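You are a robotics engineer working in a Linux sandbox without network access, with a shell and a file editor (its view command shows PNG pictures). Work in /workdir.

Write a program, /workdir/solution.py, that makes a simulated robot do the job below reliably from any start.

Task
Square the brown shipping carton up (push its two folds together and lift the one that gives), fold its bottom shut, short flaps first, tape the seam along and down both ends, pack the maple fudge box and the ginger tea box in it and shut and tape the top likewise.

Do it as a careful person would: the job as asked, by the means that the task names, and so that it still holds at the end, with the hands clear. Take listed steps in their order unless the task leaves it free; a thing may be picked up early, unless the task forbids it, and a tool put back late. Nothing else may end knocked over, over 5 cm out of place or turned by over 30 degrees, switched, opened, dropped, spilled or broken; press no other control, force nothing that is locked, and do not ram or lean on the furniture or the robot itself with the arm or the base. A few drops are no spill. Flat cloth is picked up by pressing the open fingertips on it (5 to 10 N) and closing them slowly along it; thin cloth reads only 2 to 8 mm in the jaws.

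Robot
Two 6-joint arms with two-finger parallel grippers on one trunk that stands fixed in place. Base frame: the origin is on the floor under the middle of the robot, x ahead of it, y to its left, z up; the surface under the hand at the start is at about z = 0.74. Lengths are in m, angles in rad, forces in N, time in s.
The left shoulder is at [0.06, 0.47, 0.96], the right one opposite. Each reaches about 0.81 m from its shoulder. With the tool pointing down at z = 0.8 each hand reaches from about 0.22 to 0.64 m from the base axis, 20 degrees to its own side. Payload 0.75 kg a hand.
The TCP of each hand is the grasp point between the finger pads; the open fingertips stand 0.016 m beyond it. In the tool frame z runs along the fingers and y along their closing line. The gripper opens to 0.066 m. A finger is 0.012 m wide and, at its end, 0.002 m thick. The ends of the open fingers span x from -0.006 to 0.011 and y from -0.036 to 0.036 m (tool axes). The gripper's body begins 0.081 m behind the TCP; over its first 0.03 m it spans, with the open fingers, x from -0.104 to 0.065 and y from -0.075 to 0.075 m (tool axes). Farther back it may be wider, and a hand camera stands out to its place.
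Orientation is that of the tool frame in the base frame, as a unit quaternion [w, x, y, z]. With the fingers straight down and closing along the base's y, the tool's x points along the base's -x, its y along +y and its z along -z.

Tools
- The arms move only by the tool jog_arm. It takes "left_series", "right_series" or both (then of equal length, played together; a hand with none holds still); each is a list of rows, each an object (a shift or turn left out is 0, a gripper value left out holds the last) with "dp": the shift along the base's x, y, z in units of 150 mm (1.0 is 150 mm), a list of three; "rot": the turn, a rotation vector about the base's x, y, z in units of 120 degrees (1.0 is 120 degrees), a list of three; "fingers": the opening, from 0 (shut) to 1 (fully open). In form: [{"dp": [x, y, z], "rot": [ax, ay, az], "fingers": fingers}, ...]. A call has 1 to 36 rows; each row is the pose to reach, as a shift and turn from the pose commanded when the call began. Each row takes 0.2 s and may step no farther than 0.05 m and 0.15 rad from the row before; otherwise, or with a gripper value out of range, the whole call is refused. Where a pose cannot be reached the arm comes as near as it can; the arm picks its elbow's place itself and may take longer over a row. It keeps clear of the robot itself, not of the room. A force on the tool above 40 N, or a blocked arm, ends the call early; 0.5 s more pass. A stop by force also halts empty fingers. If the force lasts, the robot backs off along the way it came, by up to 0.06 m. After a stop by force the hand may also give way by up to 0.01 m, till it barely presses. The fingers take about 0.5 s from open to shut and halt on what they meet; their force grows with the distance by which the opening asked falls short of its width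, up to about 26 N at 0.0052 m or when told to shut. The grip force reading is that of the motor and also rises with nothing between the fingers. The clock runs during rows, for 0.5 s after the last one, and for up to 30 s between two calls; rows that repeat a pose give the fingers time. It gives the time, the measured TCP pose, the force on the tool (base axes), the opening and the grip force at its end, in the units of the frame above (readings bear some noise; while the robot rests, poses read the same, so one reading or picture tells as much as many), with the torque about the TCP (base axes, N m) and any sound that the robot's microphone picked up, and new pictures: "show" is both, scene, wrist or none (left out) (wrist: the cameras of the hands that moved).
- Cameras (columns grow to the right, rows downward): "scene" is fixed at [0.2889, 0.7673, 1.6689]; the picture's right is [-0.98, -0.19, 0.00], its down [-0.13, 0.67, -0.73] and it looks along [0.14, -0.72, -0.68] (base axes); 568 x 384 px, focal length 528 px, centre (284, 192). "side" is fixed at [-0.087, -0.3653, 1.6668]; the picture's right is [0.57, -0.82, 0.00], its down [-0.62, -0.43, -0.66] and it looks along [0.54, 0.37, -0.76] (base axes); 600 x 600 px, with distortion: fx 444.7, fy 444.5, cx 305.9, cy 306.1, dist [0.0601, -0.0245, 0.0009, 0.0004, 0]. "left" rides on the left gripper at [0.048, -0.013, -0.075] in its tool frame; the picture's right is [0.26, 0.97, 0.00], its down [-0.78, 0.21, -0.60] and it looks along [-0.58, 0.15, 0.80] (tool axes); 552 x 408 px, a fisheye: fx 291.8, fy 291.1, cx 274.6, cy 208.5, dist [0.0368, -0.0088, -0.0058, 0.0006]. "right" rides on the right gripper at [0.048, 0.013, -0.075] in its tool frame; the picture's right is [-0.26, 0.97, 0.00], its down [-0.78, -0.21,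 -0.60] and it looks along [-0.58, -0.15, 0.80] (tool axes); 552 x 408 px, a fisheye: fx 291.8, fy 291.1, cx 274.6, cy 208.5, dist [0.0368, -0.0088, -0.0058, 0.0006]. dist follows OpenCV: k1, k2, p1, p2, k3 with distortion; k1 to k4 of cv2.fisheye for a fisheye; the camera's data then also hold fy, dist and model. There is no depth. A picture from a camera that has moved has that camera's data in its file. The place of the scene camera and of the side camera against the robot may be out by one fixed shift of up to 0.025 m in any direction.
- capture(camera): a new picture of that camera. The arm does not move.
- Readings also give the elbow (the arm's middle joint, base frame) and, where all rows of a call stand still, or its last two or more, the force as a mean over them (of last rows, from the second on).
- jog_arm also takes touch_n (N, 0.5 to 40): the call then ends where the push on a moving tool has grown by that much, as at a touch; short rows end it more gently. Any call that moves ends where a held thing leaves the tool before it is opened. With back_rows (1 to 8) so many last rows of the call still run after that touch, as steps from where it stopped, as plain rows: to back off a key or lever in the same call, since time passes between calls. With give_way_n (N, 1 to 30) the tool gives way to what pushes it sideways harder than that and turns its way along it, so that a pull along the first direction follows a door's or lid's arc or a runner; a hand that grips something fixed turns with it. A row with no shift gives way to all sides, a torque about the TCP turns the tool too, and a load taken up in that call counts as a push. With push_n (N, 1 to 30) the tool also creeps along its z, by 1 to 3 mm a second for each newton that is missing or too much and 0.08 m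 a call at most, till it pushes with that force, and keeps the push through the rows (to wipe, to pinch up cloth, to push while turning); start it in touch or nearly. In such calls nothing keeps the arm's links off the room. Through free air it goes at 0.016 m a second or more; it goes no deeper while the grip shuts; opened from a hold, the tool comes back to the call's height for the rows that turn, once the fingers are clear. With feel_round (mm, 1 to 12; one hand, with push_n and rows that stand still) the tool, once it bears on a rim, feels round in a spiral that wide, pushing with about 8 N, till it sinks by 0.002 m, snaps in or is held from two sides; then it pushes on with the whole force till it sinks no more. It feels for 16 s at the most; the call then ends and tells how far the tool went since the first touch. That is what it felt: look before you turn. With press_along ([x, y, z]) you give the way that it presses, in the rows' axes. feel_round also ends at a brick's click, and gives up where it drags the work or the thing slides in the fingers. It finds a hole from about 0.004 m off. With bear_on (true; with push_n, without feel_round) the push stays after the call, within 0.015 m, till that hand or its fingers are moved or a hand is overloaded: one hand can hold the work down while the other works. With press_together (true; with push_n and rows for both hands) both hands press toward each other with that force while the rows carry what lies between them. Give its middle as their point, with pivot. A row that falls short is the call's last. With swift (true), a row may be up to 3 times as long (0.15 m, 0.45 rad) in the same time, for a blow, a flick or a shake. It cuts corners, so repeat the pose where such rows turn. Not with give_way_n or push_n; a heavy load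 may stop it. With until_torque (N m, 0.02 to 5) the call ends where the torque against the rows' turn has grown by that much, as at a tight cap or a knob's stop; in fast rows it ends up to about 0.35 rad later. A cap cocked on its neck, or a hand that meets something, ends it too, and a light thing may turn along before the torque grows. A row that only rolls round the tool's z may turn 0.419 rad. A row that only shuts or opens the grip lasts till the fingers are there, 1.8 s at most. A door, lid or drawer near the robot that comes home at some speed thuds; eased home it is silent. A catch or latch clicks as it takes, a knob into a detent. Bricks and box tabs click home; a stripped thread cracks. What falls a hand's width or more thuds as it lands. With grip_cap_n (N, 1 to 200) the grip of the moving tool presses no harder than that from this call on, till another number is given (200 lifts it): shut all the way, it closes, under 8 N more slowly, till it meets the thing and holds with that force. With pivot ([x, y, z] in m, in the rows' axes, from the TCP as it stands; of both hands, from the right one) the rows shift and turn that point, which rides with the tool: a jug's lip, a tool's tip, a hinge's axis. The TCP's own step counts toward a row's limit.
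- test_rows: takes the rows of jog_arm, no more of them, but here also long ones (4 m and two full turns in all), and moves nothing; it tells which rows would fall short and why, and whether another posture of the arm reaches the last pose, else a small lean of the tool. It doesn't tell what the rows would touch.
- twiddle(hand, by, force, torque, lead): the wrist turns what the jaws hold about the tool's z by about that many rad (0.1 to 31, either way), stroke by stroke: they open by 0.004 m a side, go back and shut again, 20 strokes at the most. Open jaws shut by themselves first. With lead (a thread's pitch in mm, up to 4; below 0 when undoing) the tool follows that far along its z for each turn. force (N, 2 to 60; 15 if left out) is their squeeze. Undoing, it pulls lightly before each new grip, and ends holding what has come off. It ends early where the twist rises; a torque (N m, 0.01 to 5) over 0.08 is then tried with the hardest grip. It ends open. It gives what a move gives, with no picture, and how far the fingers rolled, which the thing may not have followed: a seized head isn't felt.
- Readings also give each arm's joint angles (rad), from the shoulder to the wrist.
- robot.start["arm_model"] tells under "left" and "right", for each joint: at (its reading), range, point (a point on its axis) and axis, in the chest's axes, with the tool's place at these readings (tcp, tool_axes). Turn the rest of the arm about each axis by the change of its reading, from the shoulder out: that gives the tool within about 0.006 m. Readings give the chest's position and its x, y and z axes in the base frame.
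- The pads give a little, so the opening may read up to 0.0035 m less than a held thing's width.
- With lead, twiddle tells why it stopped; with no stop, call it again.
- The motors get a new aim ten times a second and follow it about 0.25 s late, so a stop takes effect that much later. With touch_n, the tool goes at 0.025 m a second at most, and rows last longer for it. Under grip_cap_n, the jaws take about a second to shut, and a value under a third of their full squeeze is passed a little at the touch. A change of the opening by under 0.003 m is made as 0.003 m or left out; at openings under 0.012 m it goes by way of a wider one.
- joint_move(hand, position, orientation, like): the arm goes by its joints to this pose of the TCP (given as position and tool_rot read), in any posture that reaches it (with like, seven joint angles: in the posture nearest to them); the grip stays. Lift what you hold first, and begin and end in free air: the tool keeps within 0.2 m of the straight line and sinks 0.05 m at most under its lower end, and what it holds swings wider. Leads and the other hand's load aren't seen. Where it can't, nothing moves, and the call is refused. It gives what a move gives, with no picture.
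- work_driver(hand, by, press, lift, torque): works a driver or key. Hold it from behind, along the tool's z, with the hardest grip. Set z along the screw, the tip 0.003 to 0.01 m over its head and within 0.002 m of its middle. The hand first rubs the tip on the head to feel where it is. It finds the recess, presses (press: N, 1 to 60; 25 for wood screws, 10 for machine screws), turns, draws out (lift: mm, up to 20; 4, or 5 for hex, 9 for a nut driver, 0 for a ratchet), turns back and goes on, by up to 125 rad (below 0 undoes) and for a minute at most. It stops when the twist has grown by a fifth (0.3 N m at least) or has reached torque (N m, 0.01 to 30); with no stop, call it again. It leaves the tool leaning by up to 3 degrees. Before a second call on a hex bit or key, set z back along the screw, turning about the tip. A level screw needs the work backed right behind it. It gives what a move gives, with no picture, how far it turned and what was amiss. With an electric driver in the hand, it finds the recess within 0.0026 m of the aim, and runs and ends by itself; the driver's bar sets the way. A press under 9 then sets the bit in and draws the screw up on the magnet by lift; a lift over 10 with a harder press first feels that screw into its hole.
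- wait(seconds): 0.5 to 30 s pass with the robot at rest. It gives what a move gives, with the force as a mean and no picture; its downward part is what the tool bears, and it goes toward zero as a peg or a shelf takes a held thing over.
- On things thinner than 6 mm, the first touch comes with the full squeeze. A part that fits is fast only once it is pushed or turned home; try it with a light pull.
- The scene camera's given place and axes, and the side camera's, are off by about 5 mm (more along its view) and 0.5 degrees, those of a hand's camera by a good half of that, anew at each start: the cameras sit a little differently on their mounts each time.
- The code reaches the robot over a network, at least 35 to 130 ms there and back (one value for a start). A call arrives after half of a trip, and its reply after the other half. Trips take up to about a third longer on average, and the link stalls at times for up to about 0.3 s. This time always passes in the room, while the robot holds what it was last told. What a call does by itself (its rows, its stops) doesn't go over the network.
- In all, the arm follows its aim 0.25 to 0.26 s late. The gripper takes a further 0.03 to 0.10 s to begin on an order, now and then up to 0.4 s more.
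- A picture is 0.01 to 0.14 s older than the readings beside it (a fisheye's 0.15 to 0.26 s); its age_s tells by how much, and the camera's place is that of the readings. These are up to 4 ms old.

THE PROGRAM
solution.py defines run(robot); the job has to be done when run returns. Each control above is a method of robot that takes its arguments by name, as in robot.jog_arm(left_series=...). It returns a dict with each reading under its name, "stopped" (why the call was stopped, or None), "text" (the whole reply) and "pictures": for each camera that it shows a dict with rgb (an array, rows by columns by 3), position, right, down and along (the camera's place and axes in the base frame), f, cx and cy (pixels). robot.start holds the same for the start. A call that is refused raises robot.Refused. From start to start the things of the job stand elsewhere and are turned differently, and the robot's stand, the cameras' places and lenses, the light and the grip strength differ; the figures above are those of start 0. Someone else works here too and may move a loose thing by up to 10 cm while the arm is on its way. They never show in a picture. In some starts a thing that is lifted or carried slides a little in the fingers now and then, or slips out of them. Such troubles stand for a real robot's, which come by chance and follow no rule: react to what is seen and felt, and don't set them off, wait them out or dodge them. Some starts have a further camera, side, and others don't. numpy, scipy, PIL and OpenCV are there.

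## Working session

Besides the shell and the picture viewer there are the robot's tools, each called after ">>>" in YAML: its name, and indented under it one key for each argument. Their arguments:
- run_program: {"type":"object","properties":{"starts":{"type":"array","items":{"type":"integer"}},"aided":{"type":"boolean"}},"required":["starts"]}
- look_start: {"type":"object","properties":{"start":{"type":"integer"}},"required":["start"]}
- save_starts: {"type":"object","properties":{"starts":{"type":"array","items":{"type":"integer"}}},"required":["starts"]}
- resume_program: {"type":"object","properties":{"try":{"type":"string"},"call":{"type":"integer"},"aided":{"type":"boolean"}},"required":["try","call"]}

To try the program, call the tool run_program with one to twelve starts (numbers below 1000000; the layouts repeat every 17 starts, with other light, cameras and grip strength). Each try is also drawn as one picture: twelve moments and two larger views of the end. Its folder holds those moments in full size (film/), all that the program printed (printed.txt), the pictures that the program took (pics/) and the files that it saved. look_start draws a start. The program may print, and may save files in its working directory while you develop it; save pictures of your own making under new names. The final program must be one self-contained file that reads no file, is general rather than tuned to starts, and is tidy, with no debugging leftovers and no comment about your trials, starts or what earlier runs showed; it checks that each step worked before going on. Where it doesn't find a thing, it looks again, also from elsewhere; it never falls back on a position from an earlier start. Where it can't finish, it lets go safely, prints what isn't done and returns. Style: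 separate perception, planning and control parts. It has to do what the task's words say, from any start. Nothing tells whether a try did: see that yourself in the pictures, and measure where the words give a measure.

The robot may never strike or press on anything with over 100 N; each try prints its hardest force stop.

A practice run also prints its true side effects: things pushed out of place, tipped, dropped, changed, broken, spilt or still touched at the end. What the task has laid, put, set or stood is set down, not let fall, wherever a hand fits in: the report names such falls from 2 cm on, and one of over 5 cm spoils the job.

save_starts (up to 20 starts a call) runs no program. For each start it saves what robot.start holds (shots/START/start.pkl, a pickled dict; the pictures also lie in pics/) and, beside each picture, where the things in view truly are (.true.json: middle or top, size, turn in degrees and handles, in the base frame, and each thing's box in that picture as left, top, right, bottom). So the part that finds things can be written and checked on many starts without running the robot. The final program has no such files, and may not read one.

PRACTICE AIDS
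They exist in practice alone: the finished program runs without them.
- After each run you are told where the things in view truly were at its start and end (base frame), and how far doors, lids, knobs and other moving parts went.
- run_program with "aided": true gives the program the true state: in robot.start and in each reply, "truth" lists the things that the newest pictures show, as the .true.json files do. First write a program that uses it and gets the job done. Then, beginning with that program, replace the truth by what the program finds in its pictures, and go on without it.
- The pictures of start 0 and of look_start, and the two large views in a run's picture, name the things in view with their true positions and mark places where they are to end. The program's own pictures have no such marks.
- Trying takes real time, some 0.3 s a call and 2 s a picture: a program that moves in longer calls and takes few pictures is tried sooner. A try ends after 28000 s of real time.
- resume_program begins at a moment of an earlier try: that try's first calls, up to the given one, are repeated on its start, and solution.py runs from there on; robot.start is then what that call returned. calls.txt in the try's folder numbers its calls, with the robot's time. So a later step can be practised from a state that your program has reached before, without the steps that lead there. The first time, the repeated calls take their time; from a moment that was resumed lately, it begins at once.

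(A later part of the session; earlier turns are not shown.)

```bash
cd /workdir; cat src/f_job.py
```

```text
# =====================================================================================
# The job
# =====================================================================================

SEEN = 0.4                                   # least agreement of a picture with a thing found in it
PACKING = WORK.moved(-0.02, 0.09, -90)       # where the carton stands while it is packed
ATTEMPTS = 8

# What the tape may be heard to do while a strip begins, is held, is laid, ends and is torn off.
BEGINS, HOLDS, RUNS, ENDS, TEARS, ANYTHING = '.*rip', '(rip)*', '(rip)+', 'rip.*', '.*snap', '.*'

# A thing in a hand: the opening at which it was taken, and how to set it down.
Hold = namedtuple('Hold', 'thing gap put_down')


class Thing:
    """What is known of a thing: where it was last seen, what it may look like and which hands look at it.

    It is sought within `span` of its place at first, and turned by up to `turn` in the end;
    an agreement of `sure` ends the search."""

    def __init__(self, name, shapes, hands, guess, turn, span=0.03, sure=SEEN):
        self.name, self.hands, self.turn, self.span, self.sure = name, hands, turn, span, sure
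        self.place, self.shape, self.expected, self.home = guess, shapes[0], (), None
        self.sides = shapes if len(shapes) > 1 else ()

    @property
    def middle(self):
        return self.place.world(self.shapes[0].spots.mean(0) * (1, 1, 0.7))

    @property
    def shapes(self):
        return self.sides or (*self.expected, self.shape)

    @property
    def fallen_over(self):
        return self.shape is not self.sides[0]

    @property
    def astray(self):
        return not self.home or self.fallen_over or not self.place.near(self.home, 0.035, 15)

    def expect(self, place, *shapes):
        self.place, self.expected = place, shapes

    def note(self, seen):
        self.place, self.shape, self.expected = seen.place._replace(yaw=wrap(seen.place.yaw)), seen.shape, ()


class Job:
    def __init__(self, robot):
        self.rig = Rig(robot)
        left_side = WORK.moved(0.04, 0.25)
        self.carton = Thing('carton', [FLAT], ('left', 'right'), WORK.moved(0.02, -0.1, -90), 45)
        self.tray = Thing('tray', [TRAY], ('left',), left_side, 90)
        self.fudge = Thing('maple fudge box', [FUDGE, FUDGE_TOPPLED], ('left',), left_side, 90, 0.09, 0.58)
        self.tea = Thing('ginger tea box', [TEA, TEA_TOPPLED], ('left',), left_side, 90, 0.09, 0.5)
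        self.gun = Thing('tape gun', [GUN, GUN_UPTURNED, *GUNS_ON_EDGE], ('right',), WORK.moved(0, -0.45), 180)
        self.leaflet = None
        self.seat, self.felt = GUN_GRASP, ZERO   # how the gun is seen to be held, and the correction felt
        self.strip_laid = False
        self.held = {}

    @property
    def form(self):
        return self.carton.shape.form

    # ---- Looking ----

    def sightings(self, thing):
        """Ever wider searches from more and more viewpoints, each with the agreement that would settle the matter."""
        pose = top_view if len(thing.hands) == 1 else side_view
        for variant, aside in ((0, ZERO), (1, ZERO), (2, ZERO), (2, -0.16 * Y), (1, 0.16 * Y), (0, 0.16 * X)):
            views = self.rig.look_from(**{hand: pose(hand, thing.middle + aside, variant) for hand in thing.hands})
            for span, turn, enough in ((thing.span, 12, SEEN + 0.1), (0.16 + 0.05 * variant, thing.turn, SEEN)):
                seen = best(locate(views, shape, Place(*thing.place + aside), span, turn) for shape in thing.shapes)
                yield seen, views, max(enough, thing.sure)

    def search(self, thing):
        """Update the thing's place; returns the views that show it."""
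        found = []
        for seen, views, enough in self.sightings(thing):
            found.append((seen, views))
            seen, views = max(found, key=lambda each: each[0].score)
            if seen.score > enough:
                break
        require(seen.score > SEEN, f'the {thing.name} is not seen as it should be')
        thing.note(seen)
        return views

    def find(self, thing):
        """Search for a thing until it shows where the look was aimed, so that no finger hides a part of it."""
        for _ in range(4):
            aimed, views = thing.place, self.search(thing)
            if thing.place.near(facing(aimed, thing.place.yaw), 0.04, 12):
                return views
        raise Setback(f'the pictures of the {thing.name} do not agree')

    def see_carton(self):
        """Find the carton, and measure what can still move on it."""
        carton = self.carton
        views = self.find(carton)
        if carton.shape is not FLAT and self.form.height != ON_BOTTOM and self.form.flaps[0] < 80:
            carton.note(measure_walls(views, carton))
        if self.form.height:
            carton.note(measure_flaps(views, carton))
        return views

    def see_all_round(self, thing, turn):
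        """Look from several viewpoints, as one alone does not tell which side is up; returns the last view."""
        hand, = thing.hands
        views = [self.rig.look_from(**{hand: top_view(hand, thing.middle, variant)})[0] for variant in (1, 2, 0)]
        seen = best(locate(views, shape, thing.place, 0.1, turn) for shape in thing.sides)
        thing.note(seen)
        require(seen.score > 0.8 * SEEN, f'the pictures of the {thing.name} do not agree')
        return views[-1:]

    def see_box(self, box):
        """Find a box, and tell its true ends from the lines printed on it."""
        self.search(box)
        views = self.see_all_round(box, 25)
        box.note(best(fit(views, box.shape, box.place.moved(along, 0)) for along in np.linspace(-0.032, 0.032, 9)))

    def see_gun(self, gun):
        self.search(gun)
        if gun.astray:
            self.see_all_round(gun, 180)

    def still_there(self, thing, views):
        place = refine(views, thing.shape, thing.place)
        return place.near(thing.place, 0.008, 4) and max(agreement(view, thing.shape, place) for view in views) > 0.22

    def approach(self, thing, planner, *later):
        """Bring the hands to a plan's start, planning anew if the thing is no longer where it was."""
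        for _ in range(3):
            plan, planned = planner(), thing.place
            self.rig.enter(plan, *later)
            if self.still_there(thing, self.rig.look(*[hand for hand in SHOULDER if getattr(plan['hover'], hand)])):
                return plan
            {self.gun: self.see_gun, self.fudge: self.see_box, self.tea: self.see_box}.get(thing, self.find)(thing)
            if thing.place.near(planned, 0.025, 10):
                plan = planner()
                self.rig.enter(plan, *later)
                return plan
        raise Setback(f'the {thing.name} does not stay in place')

    def pinch(self, plan, hand):
        self.rig.follow(plan['pinch'], grip_cap_n=FULL_GRIP)
        require(0.001 < self.rig.arms[hand].gap < 0.009, 'the fingers closed beside the edge they were to pinch')

    def calibrate(self):
        """Calibrate both arms on the flat carton and the tray."""
        rig, marks = self.rig, (self.carton, self.tray)
        for thing, hand in zip(marks, ('right', 'left')):
            rig.arms[hand].calibration = Calibration(hand)
            for _ in range(2):
                views = rig.look_from(**{hand: top_view(hand, thing.middle)})
                thing.note(locate(views, thing.shape, thing.place, 0.22, thing.turn))
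            rig.swing_to(hand, [side_view(hand, WORK.p)])
        views = []
        for hand, target in (('right', self.carton.middle), ('left', (self.carton.middle + self.tray.middle) / 2)):
            for pose in calibration_views(hand, target) + [side_view(hand, self.carton.middle)]:
                views += rig.look_from(**{hand: pose})
        sightings = {}
        for thing in marks:
            found = [(view, locate([view], thing.shape, thing.place, 0.06, 10)) for view in views]
            sightings[thing.shape] = [(view, seen.place) for view, seen in found if seen.score > 0.3]
            require(len(sightings[thing.shape]) >= 3, f'the {thing.name} is not seen')
        places = calibrate(list(rig.arms.values()), views, sightings)
        for thing in marks:
            thing.place = places[thing.shape]
        require(sum(agreement(view, FLAT, self.carton.place) > SEEN for view in views) >= len(views) - 2,
                'the pictures of the carton do not agree')

    def survey(self):
        self.see_gun(self.gun)
        self.gun.home = self.gun.place
        behind = WORK.moved(0.24, -0.12, -90)
        views = self.rig.look_from(right=viewpoint('right', behind.at(0, 0, 0.08), 40, 0.3, 1.3),
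                                   left=viewpoint('left', behind.at(0, 0, 0.08), -50, 0.4, 1.3))
        self.leaflet = locate(views, LEAFLET, behind, 0.22, 20)

    # ---- Making room ----

    def room_ahead(self):
        """The x up to which the table is free in front of the leaflet."""
        score, place, _ = self.leaflet
        if score < SEEN:
            return WORK.x + 0.14
        along = np.clip((WORK.y - place.y) / place.u[1] + vec(-0.2, 0.2), -0.21, 0.21)
        return (place.x + along * place.u[0]).min()

    def squaring_place(self):
        return Place(min(WORK.x + 0.01, self.room_ahead() - 0.16), max(self.gun.place.y + 0.405, WORK.y - 0.105), -90)

    def taping_place(self):
        return Place(np.clip(self.room_ahead() - 0.15, WORK.x - 0.02, WORK.x + 0.015), WORK.y - 0.005, -4)

    def slide_tray(self, goal, tolerance):
        tray = self.tray
        for _ in range(3):
            if tray.place.near(facing(goal, tray.place.yaw), tolerance, 15):
                return
            plan = self.approach(tray, lambda: plan_tray_slide(tray.place, facing(goal, tray.place.yaw)))
            tray.home = tray.home or tray.place
            self.rig.follow(plan['touch'])
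            self.rig.unload('left')
            self.pinch(plan, 'left')
            self.rig.follow(plan['slide'], plan['leave'])
            tray.expect(goal)
            self.find(tray)
        raise Setback('the tray does not slide to its place')

    def clear_tray(self):
        self.find(self.tray)
        y = max(self.squaring_place().y + 0.345, WORK.y + 0.3) + tray_half_width(self.tray.place)
        if self.tray.place.y < y:
            self.slide_tray(Place(WORK.x + 0.04, y, self.tray.place.yaw), 0.035)

    def restore_tray(self):
        carton, home = self.carton, self.tray.home
        if not home:
            return
        limit = home.y - tray_half_width(home) - SIDE - 0.02
        if carton.place.y > limit:
            plan = self.approach(carton, lambda: plan_push_aside(carton.place, carton.place.y - limit + 0.02))
            self.rig.follow(plan['push'], plan['leave'])
            carton.expect(carton.place._replace(y=limit - 0.02))
            self.find(carton)
            require(carton.place.y < limit, "the carton is still in the tray's place")
        self.find(self.tray)
        self.slide_tray(home, 0.025)

    # ---- Erecting and folding ----

    def align_carton(self):
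        carton, goal = self.carton, self.squaring_place()
        for _ in range(5):
            self.find(carton)
            if carton.place.near(goal.moved(-0.01, 0), 0.025, 4):
                return
            beyond = goal.moved(0, 0, np.clip(goal.yaw - carton.place.yaw, -3, 3))
            plan = self.approach(carton, lambda: plan_drag(carton.place, beyond))
            self.rig.follow(plan['press'], plan['slide'], plan['leave'])
            carton.expect(goal)
        raise Setback('the flat carton does not slide into reach')

    def square(self):
        rig, carton = self.rig, self.carton
        if carton.shape is FLAT:
            self.align_carton()
        if self.form.wall < 85:
            plan = self.approach(carton, lambda: plan_square(carton.place))
            carton.expect(carton.place, *map(lying_tube, range(10, 80, 7)))
            rig.follow(plan['lower'], plan['touch'])
            rig.skim('right')
            rig.follow(plan['push'])
            require(carton.shape is not FLAT or norm(rig.left.pose.p - rig.right.pose.p) > 0.36,
                    'the fold did not give')
            rig.follow(*[plan[leg] for leg in ('lift', 'ease', 'clear', 'bend', 'leave')])
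            carton.expect(carton.place, *map(lying_tube, (92, 85, 78, 99)))
            self.see_carton()
        require(self.form.wall >= 85, 'the carton springs back out of square')

    def stand(self):
        rig, carton = self.rig, self.carton
        if not self.form.height:
            goal = Place(min(self.squaring_place().x, WORK.x - 0.01), WORK.y + 0.01, -90)
            plan = self.approach(carton, lambda: plan_stand(carton.place, self.form.wall, goal))
            self.pinch(plan, 'right')
            carton.expect(goal, *[standing_carton(ON_FLAPS, OPEN, wall) for wall in (91, 84, 98)])
            rig.follow(plan['tip'], plan['land'], plan['leave'])
            self.see_carton()
        require(self.form.height, 'the carton does not stand')

    def swing(self, goal, tolerance):
        """Have the open carton at this place."""
        carton = self.carton
        if not carton.place.near(goal, tolerance, 8):
            plan = self.approach(carton, lambda: plan_swing(carton.place, self.form.height, goal))
            self.pinch(plan, 'right')
            self.rig.follow(plan['move'], plan['leave'])
            carton.expect(goal)
            self.find(carton)
        require(carton.place.near(goal, tolerance, 8), 'the open carton does not slide into reach')

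    def fold_short_flaps(self):
        """Returns the leg by which the right hand, which holds them down, lets them go."""
        carton, height = self.carton, self.form.height
        self.swing(WORK.moved(-0.01, 0.05, -90), 0.07)
        plan = self.approach(carton, lambda: plan_short_flaps(carton.place, height))
        carton.expect(carton.place, *[standing_carton(height, (55, 55, 0, 0), wall) for wall in (90, 82, 98)])
        self.rig.follow(plan['lower'], plan['fold'], plan['hold'], plan['clear'])
        return plan['leave']

    def fold(self):
        rig, carton, goal = self.rig, self.carton, self.taping_place()
        height, (*_, first, second) = self.form.height, self.form.flaps
        if second < 20:
            release = [self.fold_short_flaps()] if first < 20 else []
            pinched = plan_first_long_flap(carton.place, height, first, goal)
            pushed = plan_second_long_flap(carton.place, height)
            rig.enter(pinched)
            require(not release or short_flap_down(*rig.look('left'), carton.place, height),
                    'a short flap has sprung up')
            self.pinch(pinched, 'left')
            carton.expect(carton.place, *[standing_carton(height, (*CREASED[:3], angle)) for angle in (40, 0)])
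            rig.follow(pinched['fold'], *release)
            rig.enter(pushed)
            rig.follow(pushed['lower'], pushed['fold'], pinched['ease'], pushed['leave'])
            rig.swing_to('right', [side_view('right', carton.middle)])
            rig.follow(pinched['slide'], pinched['leave'])
            carton.expect(goal, standing_carton(height, CREASED))
            self.see_carton()
        require(min(self.form.flaps[2:]) >= 20, 'the long flaps are not folded in')

    def crease(self):
        """Have the carton at the taping place, with its long flaps low enough for one hand to shut both."""
        rig, carton, height, goal = self.rig, self.carton, self.form.height, self.taping_place()
        if not carton.place.near(goal, 0.025, 6) and self.form.flaps[2] < 70:
            plan = self.approach(carton, lambda: plan_first_long_flap(carton.place, height, self.form.flaps[2], goal))
            self.pinch(plan, 'left')
            rig.follow(plan['slide'], plan['leave'])
            carton.expect(goal)
            self.see_carton()
            require(carton.place.near(goal, 0.025, 6), 'the carton does not slide to where it can be taped')
        if min(self.form.flaps[2:]) < 48:
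            plan = self.approach(carton, lambda: plan_crease(carton.place, height, min(self.form.flaps[2:])))
            rig.follow(plan['lower'], plan['fold'], plan['leave'])
            carton.expect(carton.place, standing_carton(height, (88, 88, 54, 54)))
            self.see_carton()
        require(min(self.form.flaps[2:]) > 40, 'the long flaps spring back too far')

    def close_seam(self):
        rig, carton, height = self.rig, self.carton, self.form.height
        plan = self.approach(carton, lambda: plan_close_seam(carton.place, height))
        rig.follow(plan['press'])
        views = rig.look_from(right=lid_view(carton.place, height))
        shut = measure_flaps(views, locate(views, standing_carton(height, SHUT), carton.place, 0.015, 4), least=40)
        carton.expect(carton.place.toward(shut.place, 0.5), standing_carton(height, SHUT))
        require(min(shut.shape.form.flaps) > 80 and shut.place.near(carton.place, 0.007, 2.5),
                'the flaps are not shut under the hand')

    # ---- Taping ----

    def fetch_gun(self):
        """Have the gun lying at its own place, on its plate."""
        rig, gun = self.rig, self.gun
        for _ in range(7):
            self.see_gun(gun)
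            if not gun.astray:
                return
            plan = self.approach(gun, lambda: plan_fetch_gun(gun.place, gun.shape, gun.home,
                                                             self.carton.place, self.form.height))
            for name in list(plan)[1:]:
                gun.expect(Place(*rig.right.pose.p[:2], gun.place.yaw))
                rig.follow(plan[name])
                require(name != 'grasp' or 0.0195 < rig.right.gap < 0.045, 'the tape gun is not in the fingers')
        raise Setback('the tape gun does not come back to its place')

    def take_gun(self):
        plan = self.approach(self.gun, lambda: plan_take_gun(self.gun.place),
                             plan_tape(self.carton.place, self.form.height, GUN_GRASP))
        self.rig.follow(plan['grasp'])
        require(0.0195 < self.rig.right.gap < 0.0235, "the tape gun's handle is not square in the fingers")
        self.rig.follow(plan['slide'])
        self.seat, self.felt = GUN_GRASP, ZERO
        self.held['right'] = Hold(self.gun, self.rig.right.gap, self.abandon_strip)
        self.rig.follow(plan['lift'], plan['hang'])

    def return_gun(self):
        self.see_grasp()
        plan = plan_return_gun(self.gun.home, self.seat)
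        self.rig.follow(plan['bring'], plan['lay'])
        del self.held['right']
        self.gun.expect(self.gun.home)
        self.rig.follow(plan['slide'], plan['leave'])

    def abandon_strip(self):
        pose = self.rig.right.pose
        if self.carton.place.local(pose.p)[1] > -0.125:
            self.rig.follow(plan_abandon_strip(pose, self.carton.place, self.form.height, self.grasp))
        self.return_gun()

    @property
    def grasp(self):
        return self.seat.shifted(self.felt)

    def see_grasp(self):
        self.seat = gun_seat(*self.rig.look('right'), GUN_GRASP)
        require(self.rig.right.gap > 0.018, 'the tape gun has left the fingers')

    def feel_grasp(self):
        """Correct the gun's seat in the fingers from the hand's height while the roller bears on the lid."""
        arm = self.rig.right
        up = self.seat.R @ arm.pose.R[2]
        above = arm.pose.p[2] + up @ (ROLLER - self.grasp.p) - (TABLE + self.form.height + LID + 0.012)
        require(abs(above) < 0.014 and norm(arm.error[:2]) < 0.011 and arm.gap < 0.0235,
                'the roller does not run on the lid')
        self.felt = np.clip(self.felt + up * above, -0.012, 0.012)

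    def roll(self, sounds, *legs):
        """Follow legs of the taping plan, listening for the tape coming off the roll and for its tearing."""
        plan = plan_tape(self.carton.place, self.form.height, self.grasp)
        heard = re.findall(r'\b(rip|snap)\b', self.rig.follow(*[plan[leg] for leg in legs]))
        require(re.fullmatch(sounds, ''.join(heard)), f'the tape does not sound right ({legs[-1]}: {heard})')
        return heard

    def lay_strip(self):
        rig, place, height = self.rig, self.carton.place, self.form.height
        wedge, steady = plan_close_seam(place, height), plan_steady(place, height)
        for leg in ('bring', 'behind'):
            self.see_grasp()
            require(self.seat.distance(GUN_GRASP, 0.02, 0.14) < 1, 'the tape gun has slid in the fingers')
            self.roll(ANYTHING, leg)
        self.roll(BEGINS, 'far_press', 'far_wall', 'far_ease')
        self.felt = X * (gun_seat(*rig.look('right'), GUN_GRASP).p - self.seat.p)
        self.roll(HOLDS, 'far_edge')
        self.feel_grasp()
        self.roll(RUNS, 'first_half')
        self.feel_grasp()
        rig.follow(wedge['leave'])
        self.roll(RUNS, 'second_half')
        self.feel_grasp()
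        rig.enter(steady)
        rig.follow(steady['press'])
        self.roll(HOLDS, 'near_edge')
        rig.sink('right')
        torn = self.roll(ENDS, 'near_press', 'near_wall')[-1] == 'snap'
        self.strip_laid = True
        self.carton.expect(place, taped_carton(height))
        self.roll(ANYTHING if torn else TEARS, 'near_ease', 'tear')
        self.roll(ANYTHING, 'leave')
        self.return_gun()
        rig.follow(steady['leave'])

    def tape(self):
        if not self.strip_laid:
            self.fetch_gun()
            self.crease()
            self.close_seam()
            self.take_gun()
            self.lay_strip()
        views, place, height = self.see_carton(), self.carton.place, self.form.height
        self.strip_laid = False
        require(tape_cover(views, place, height) > 0.85, 'the tape does not hold the whole seam')
        for view, end in zip(self.rig.look_from(**end_views(place, height)), (-1, 1)):
            require(tail_cover(view, place, height, end) > 0.7, 'the tape does not run down both ends')

    # ---- Turning and packing ----

    def turn_over(self):
        carton = self.carton
        if self.form.height == ON_FLAPS:
            self.fetch_gun()
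            self.find(carton)
            plan = self.approach(carton, lambda: plan_turn_over(carton.place, self.taping_place()))
            self.rig.follow(*[plan[leg] for leg in ('squeeze', 'lift', 'roll', 'lower', 'land', 'leave')])
            carton.note(Sighting(1, self.taping_place(), standing_carton(ON_BOTTOM, OPEN)))
        if tape_cover(self.find(carton), carton.place, ON_FLAPS) > 0.7:
            carton.shape = taped_carton(ON_FLAPS)
            raise Setback('the carton is still upside down')

    def packed(self, box):
        along, across, _ = abs(self.carton.place.local(box.place.p))
        return along < END - 0.03 and across < SIDE

    def right_box(self, box, other):
        plan = self.approach(box, lambda: plan_right_box(righting_place(box.place, self.tray.place, other.place),
                                                         box.sides[1]))
        self.rig.follow(plan['press'], plan['tip'], plan['leave'])
        self.see_box(box)
        require(not box.fallen_over, f'the {box.name} lies on its side')

    def room_beside(self, box):
        """The side of the carton that is free for a second box."""
        carton = self.carton
        self.see_box(box)
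        if not free_side(box.place, box.shape, carton.place):
            plan = self.approach(carton, lambda: plan_tilt(carton.place))
            self.pinch(plan, 'left')
            self.rig.follow(plan['move'], plan['leave'])
            self.find(carton)
            self.see_box(box)
        side = free_side(box.place, box.shape, carton.place)
        require(side, f'the {box.name} leaves no room beside it')
        return side

    def carry_box(self, box, plan):
        rig = self.rig
        rig.follow(plan['lower'])
        rig.follow(plan['grasp'], grip_cap_n=GENTLE_GRIP)
        require(-0.007 < rig.left.gap - 2 * box.shape.blocks[0].half[1] < 0.004,
                f'the {box.name} is not in the fingers')
        self.held['left'] = Hold(box, rig.left.gap, lambda: rig.follow(plan_put_back(plan, rig.left.pose)))
        rig.follow(plan['lift'], plan['carry'], plan['enter'], plan['stand'])
        del self.held['left']
        rig.follow(plan['leave'])

    def fetch_box(self, box, other):
        """Have the box standing where the hand can take it without touching the carton."""
        crowded = box.place.y < PACKING.y + END + 0.11
        if crowded:
            self.swing(PACKING._replace(y=max(box.place.y - END - 0.18, WORK.y - 0.14)), 0.02)
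        if box.fallen_over:
            self.right_box(box, other)
        if crowded:
            self.carry_box(box, self.approach(box, lambda: plan_return_box(box.place, box.shape, box.home)))
            box.expect(box.home)
            self.see_box(box)

    def pack(self, box, other):
        carton = self.carton
        for each in (other, box):
            if not each.home:
                each.expect(self.tray.place)
                self.see_box(each)
                each.home = each.place
            elif each is box:
                self.see_box(box)
        if not self.packed(box):
            self.fetch_box(box, other)
            self.swing(PACKING, 0.02)
            side = 1 if box is self.fudge else self.room_beside(other)
            plan = self.approach(box, lambda: plan_pack(box.place, box.shape, carton.place, side))
            require(self.still_there(carton, self.rig.look_from(right=side_view('right', carton.middle))),
                    'the carton has moved')
            self.carry_box(box, plan)
            box.expect(carton.place.moved(0, side * 0.032))
            self.see_box(box)
            self.find(carton)
        require(self.packed(box), f'the {box.name} is not in the carton')

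    # ---- The whole ----

    def steps(self):
        return [('find the carton and the tray', self.calibrate), ('find the tape gun', self.survey),
                ('make room', self.clear_tray), ('square the carton up', self.square),
                ('stand it bottom up', self.stand), ('fold the bottom shut', self.fold),
                ('tape the bottom', self.tape), ('turn the carton over', self.turn_over),
                ('pack the maple fudge box', lambda: self.pack(self.fudge, self.tea)),
                ('pack the ginger tea box', lambda: self.pack(self.tea, self.fudge)),
                ('fold the top shut', self.fold), ('tape the top', self.tape),
                ('put the tray back', self.restore_tray), ('put the tape gun back', self.fetch_gun)]

    def let_go(self):
        """Set down what is still held and bring both hands clear."""
        for hand in ('right', 'left'):
            arm, hold = self.rig.arms[hand], self.held.get(hand)
            for _ in range(2):
                if hand in self.held and arm.gap > hold.gap - 0.004:
                    with suppress(Setback):
                        hold.put_down()
                        break
            if self.held.pop(hand, None):
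                hold.thing.expect(Place(*arm.pose.backed(-0.05).p[:2], hold.thing.place.yaw))
            with suppress(Setback):
                self.rig.withdraw(hand)

    def attempt(self, name, step):
        for attempt in range(ATTEMPTS):
            try:
                if attempt and self.leaflet:
                    self.see_carton()
                step()
                return True
            except (Setback, ValueError, IndexError, cv2.error) as setback:
                print(f'Setback while trying to {name}: {setback}')
                self.let_go()
        return False


def run(robot):
    job = Job(robot)
    steps = job.steps()
    while steps and job.attempt(*steps[0]):
        del steps[0]
    print('Not done: ' + ', '.join(name for name, _ in steps) if steps else 'The carton is packed and taped.')
```

```bash
cd /workdir; sed -n '/DROP/,$p' runs/081_start62/log.txt | cut -c1-170 | head -120; cat dev/ps.py
```

```text
   DROP maple fudge box 0.022
STEP 5 fix call 130 t 187 cpu 52
  see  133 orange 0.09 (407,468) 34.5 s0.90 ['over', ('(409,461,768)', 35.0, 90)]
  round (50,87)
  see  142 orange 0.10 (407,468) 34.7 s0.87 ['over', ('(409,461,768)', 35.0, 90)]
   approach 147 (0,-1) -0.1 (85)
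    148 press l(1,2,0)g45.1  
    150 tip l(0,0,-2)g45.1  
    151 leave l(-3,1,-2)g45.1  
  see  156 orange 0.09 (397,485) 35.8 s0.71 [('(390,489,787)', 36.0, 149)]
  round (49,49)
  see  165 orange 0.10 (397,485) 35.9 s0.49 [('(390,489,787)', 36.0, 149)]
   approach 170 (0,0) -0.8 (50)
    171 lower l(0,1,0)g65.9  
    172 grasp l(0,1,-2)g58.1  
SETBACK 172 Setback while trying to fix: the maple fudge box is not in the fingers
  see  179 orange 0.09 (390,493) 36.2 s0.65 ['over', ('(389,490,787)', 36.0, 153)]
  round (40,49)
  see  188 orange 0.10 (390,494) 35.7 s0.49 ['over', ('(389,490,787)', 36.0, 153)]
   approach 193 (2,-1) -1.0 (21)
  see  197 orange 0.09 (391,493) 35.7 s0.64 ['over', ('(389,490,787)', 36.0, 153)]
  round (48,49)
  see  206 orange 0.10 (390,494) 35.7 s0.49 ['over', ('(389,490,787)', 36.0, 153)]
    ! 210 heard: thud, thud | stopped in row 10 (left hand): the force on the tool passed its limit at 40 N (the readings are from after the stop); the commanded pose is 
    210 press l(0,0,0)g45.0  
SETBACK 210 Setback while trying to fix: a move ended early (stopped in row 10 (left hand): the force on the tool passed its limit at 40 N (the readings are from after th
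    ! 212 heard: thud
  see  217 orange 0.16 (325,422) 0.3 s0.68 ['over', ('(476,645,161)', 46.0, 174)]
  round (29,28)
  see  226 orange 0.10 (317,424) -0.1 s0.29 [('(476,645,161)', 46.0, 174)]
SETBACK 226 Setback while trying to fix: the pictures of the maple fudge box do not agree
  see  232 orange 0.16 (290,383) -90.3 s0.70 ['over', ('(476,645,161)', 46.0, 174)]
  round (33,41)
  see  241 orange 0.10 (213,385) -90.2 s0.41 ['over', ('(476,645,161)', 46.0, 174)]
   approach 247 (-1,2) 0.4 (45)
    ! 248 left hand out of reach, approached as far as the arm can: row 7 (row 7: the arm would meet the robot's body; short by 0.006 m and 0.0 rad)
    248 press l(0,0,0)g47.0  
SETBACK 248 Setback while trying to fix: a pose is out of reach
FAIL
END t 348
import cv2,numpy as np,sys
# ps.py RUN:HAND:n,n,n ... -> v/a.png
ims=[]
for a in sys.argv[1:]:
    r,h,ns=a.split(':')
    for n in ns.split(','):
        im=cv2.resize(cv2.imread(f'/workdir/runs/{r}/pics/{int(n):03d}_{h}.png'),(368,272),interpolation=cv2.INTER_AREA); cv2.putText(im,r[-2:]+':'+n,(8,24),0,.7,(0,255,255),2); ims.append(im)
ims+=[0*ims[0]]*(-len(ims)%4)
cv2.imwrite('/workdir/v/a.png',np.vstack([np.hstack(ims[i:i+4]) for i in range(0,len(ims),4)]))
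```

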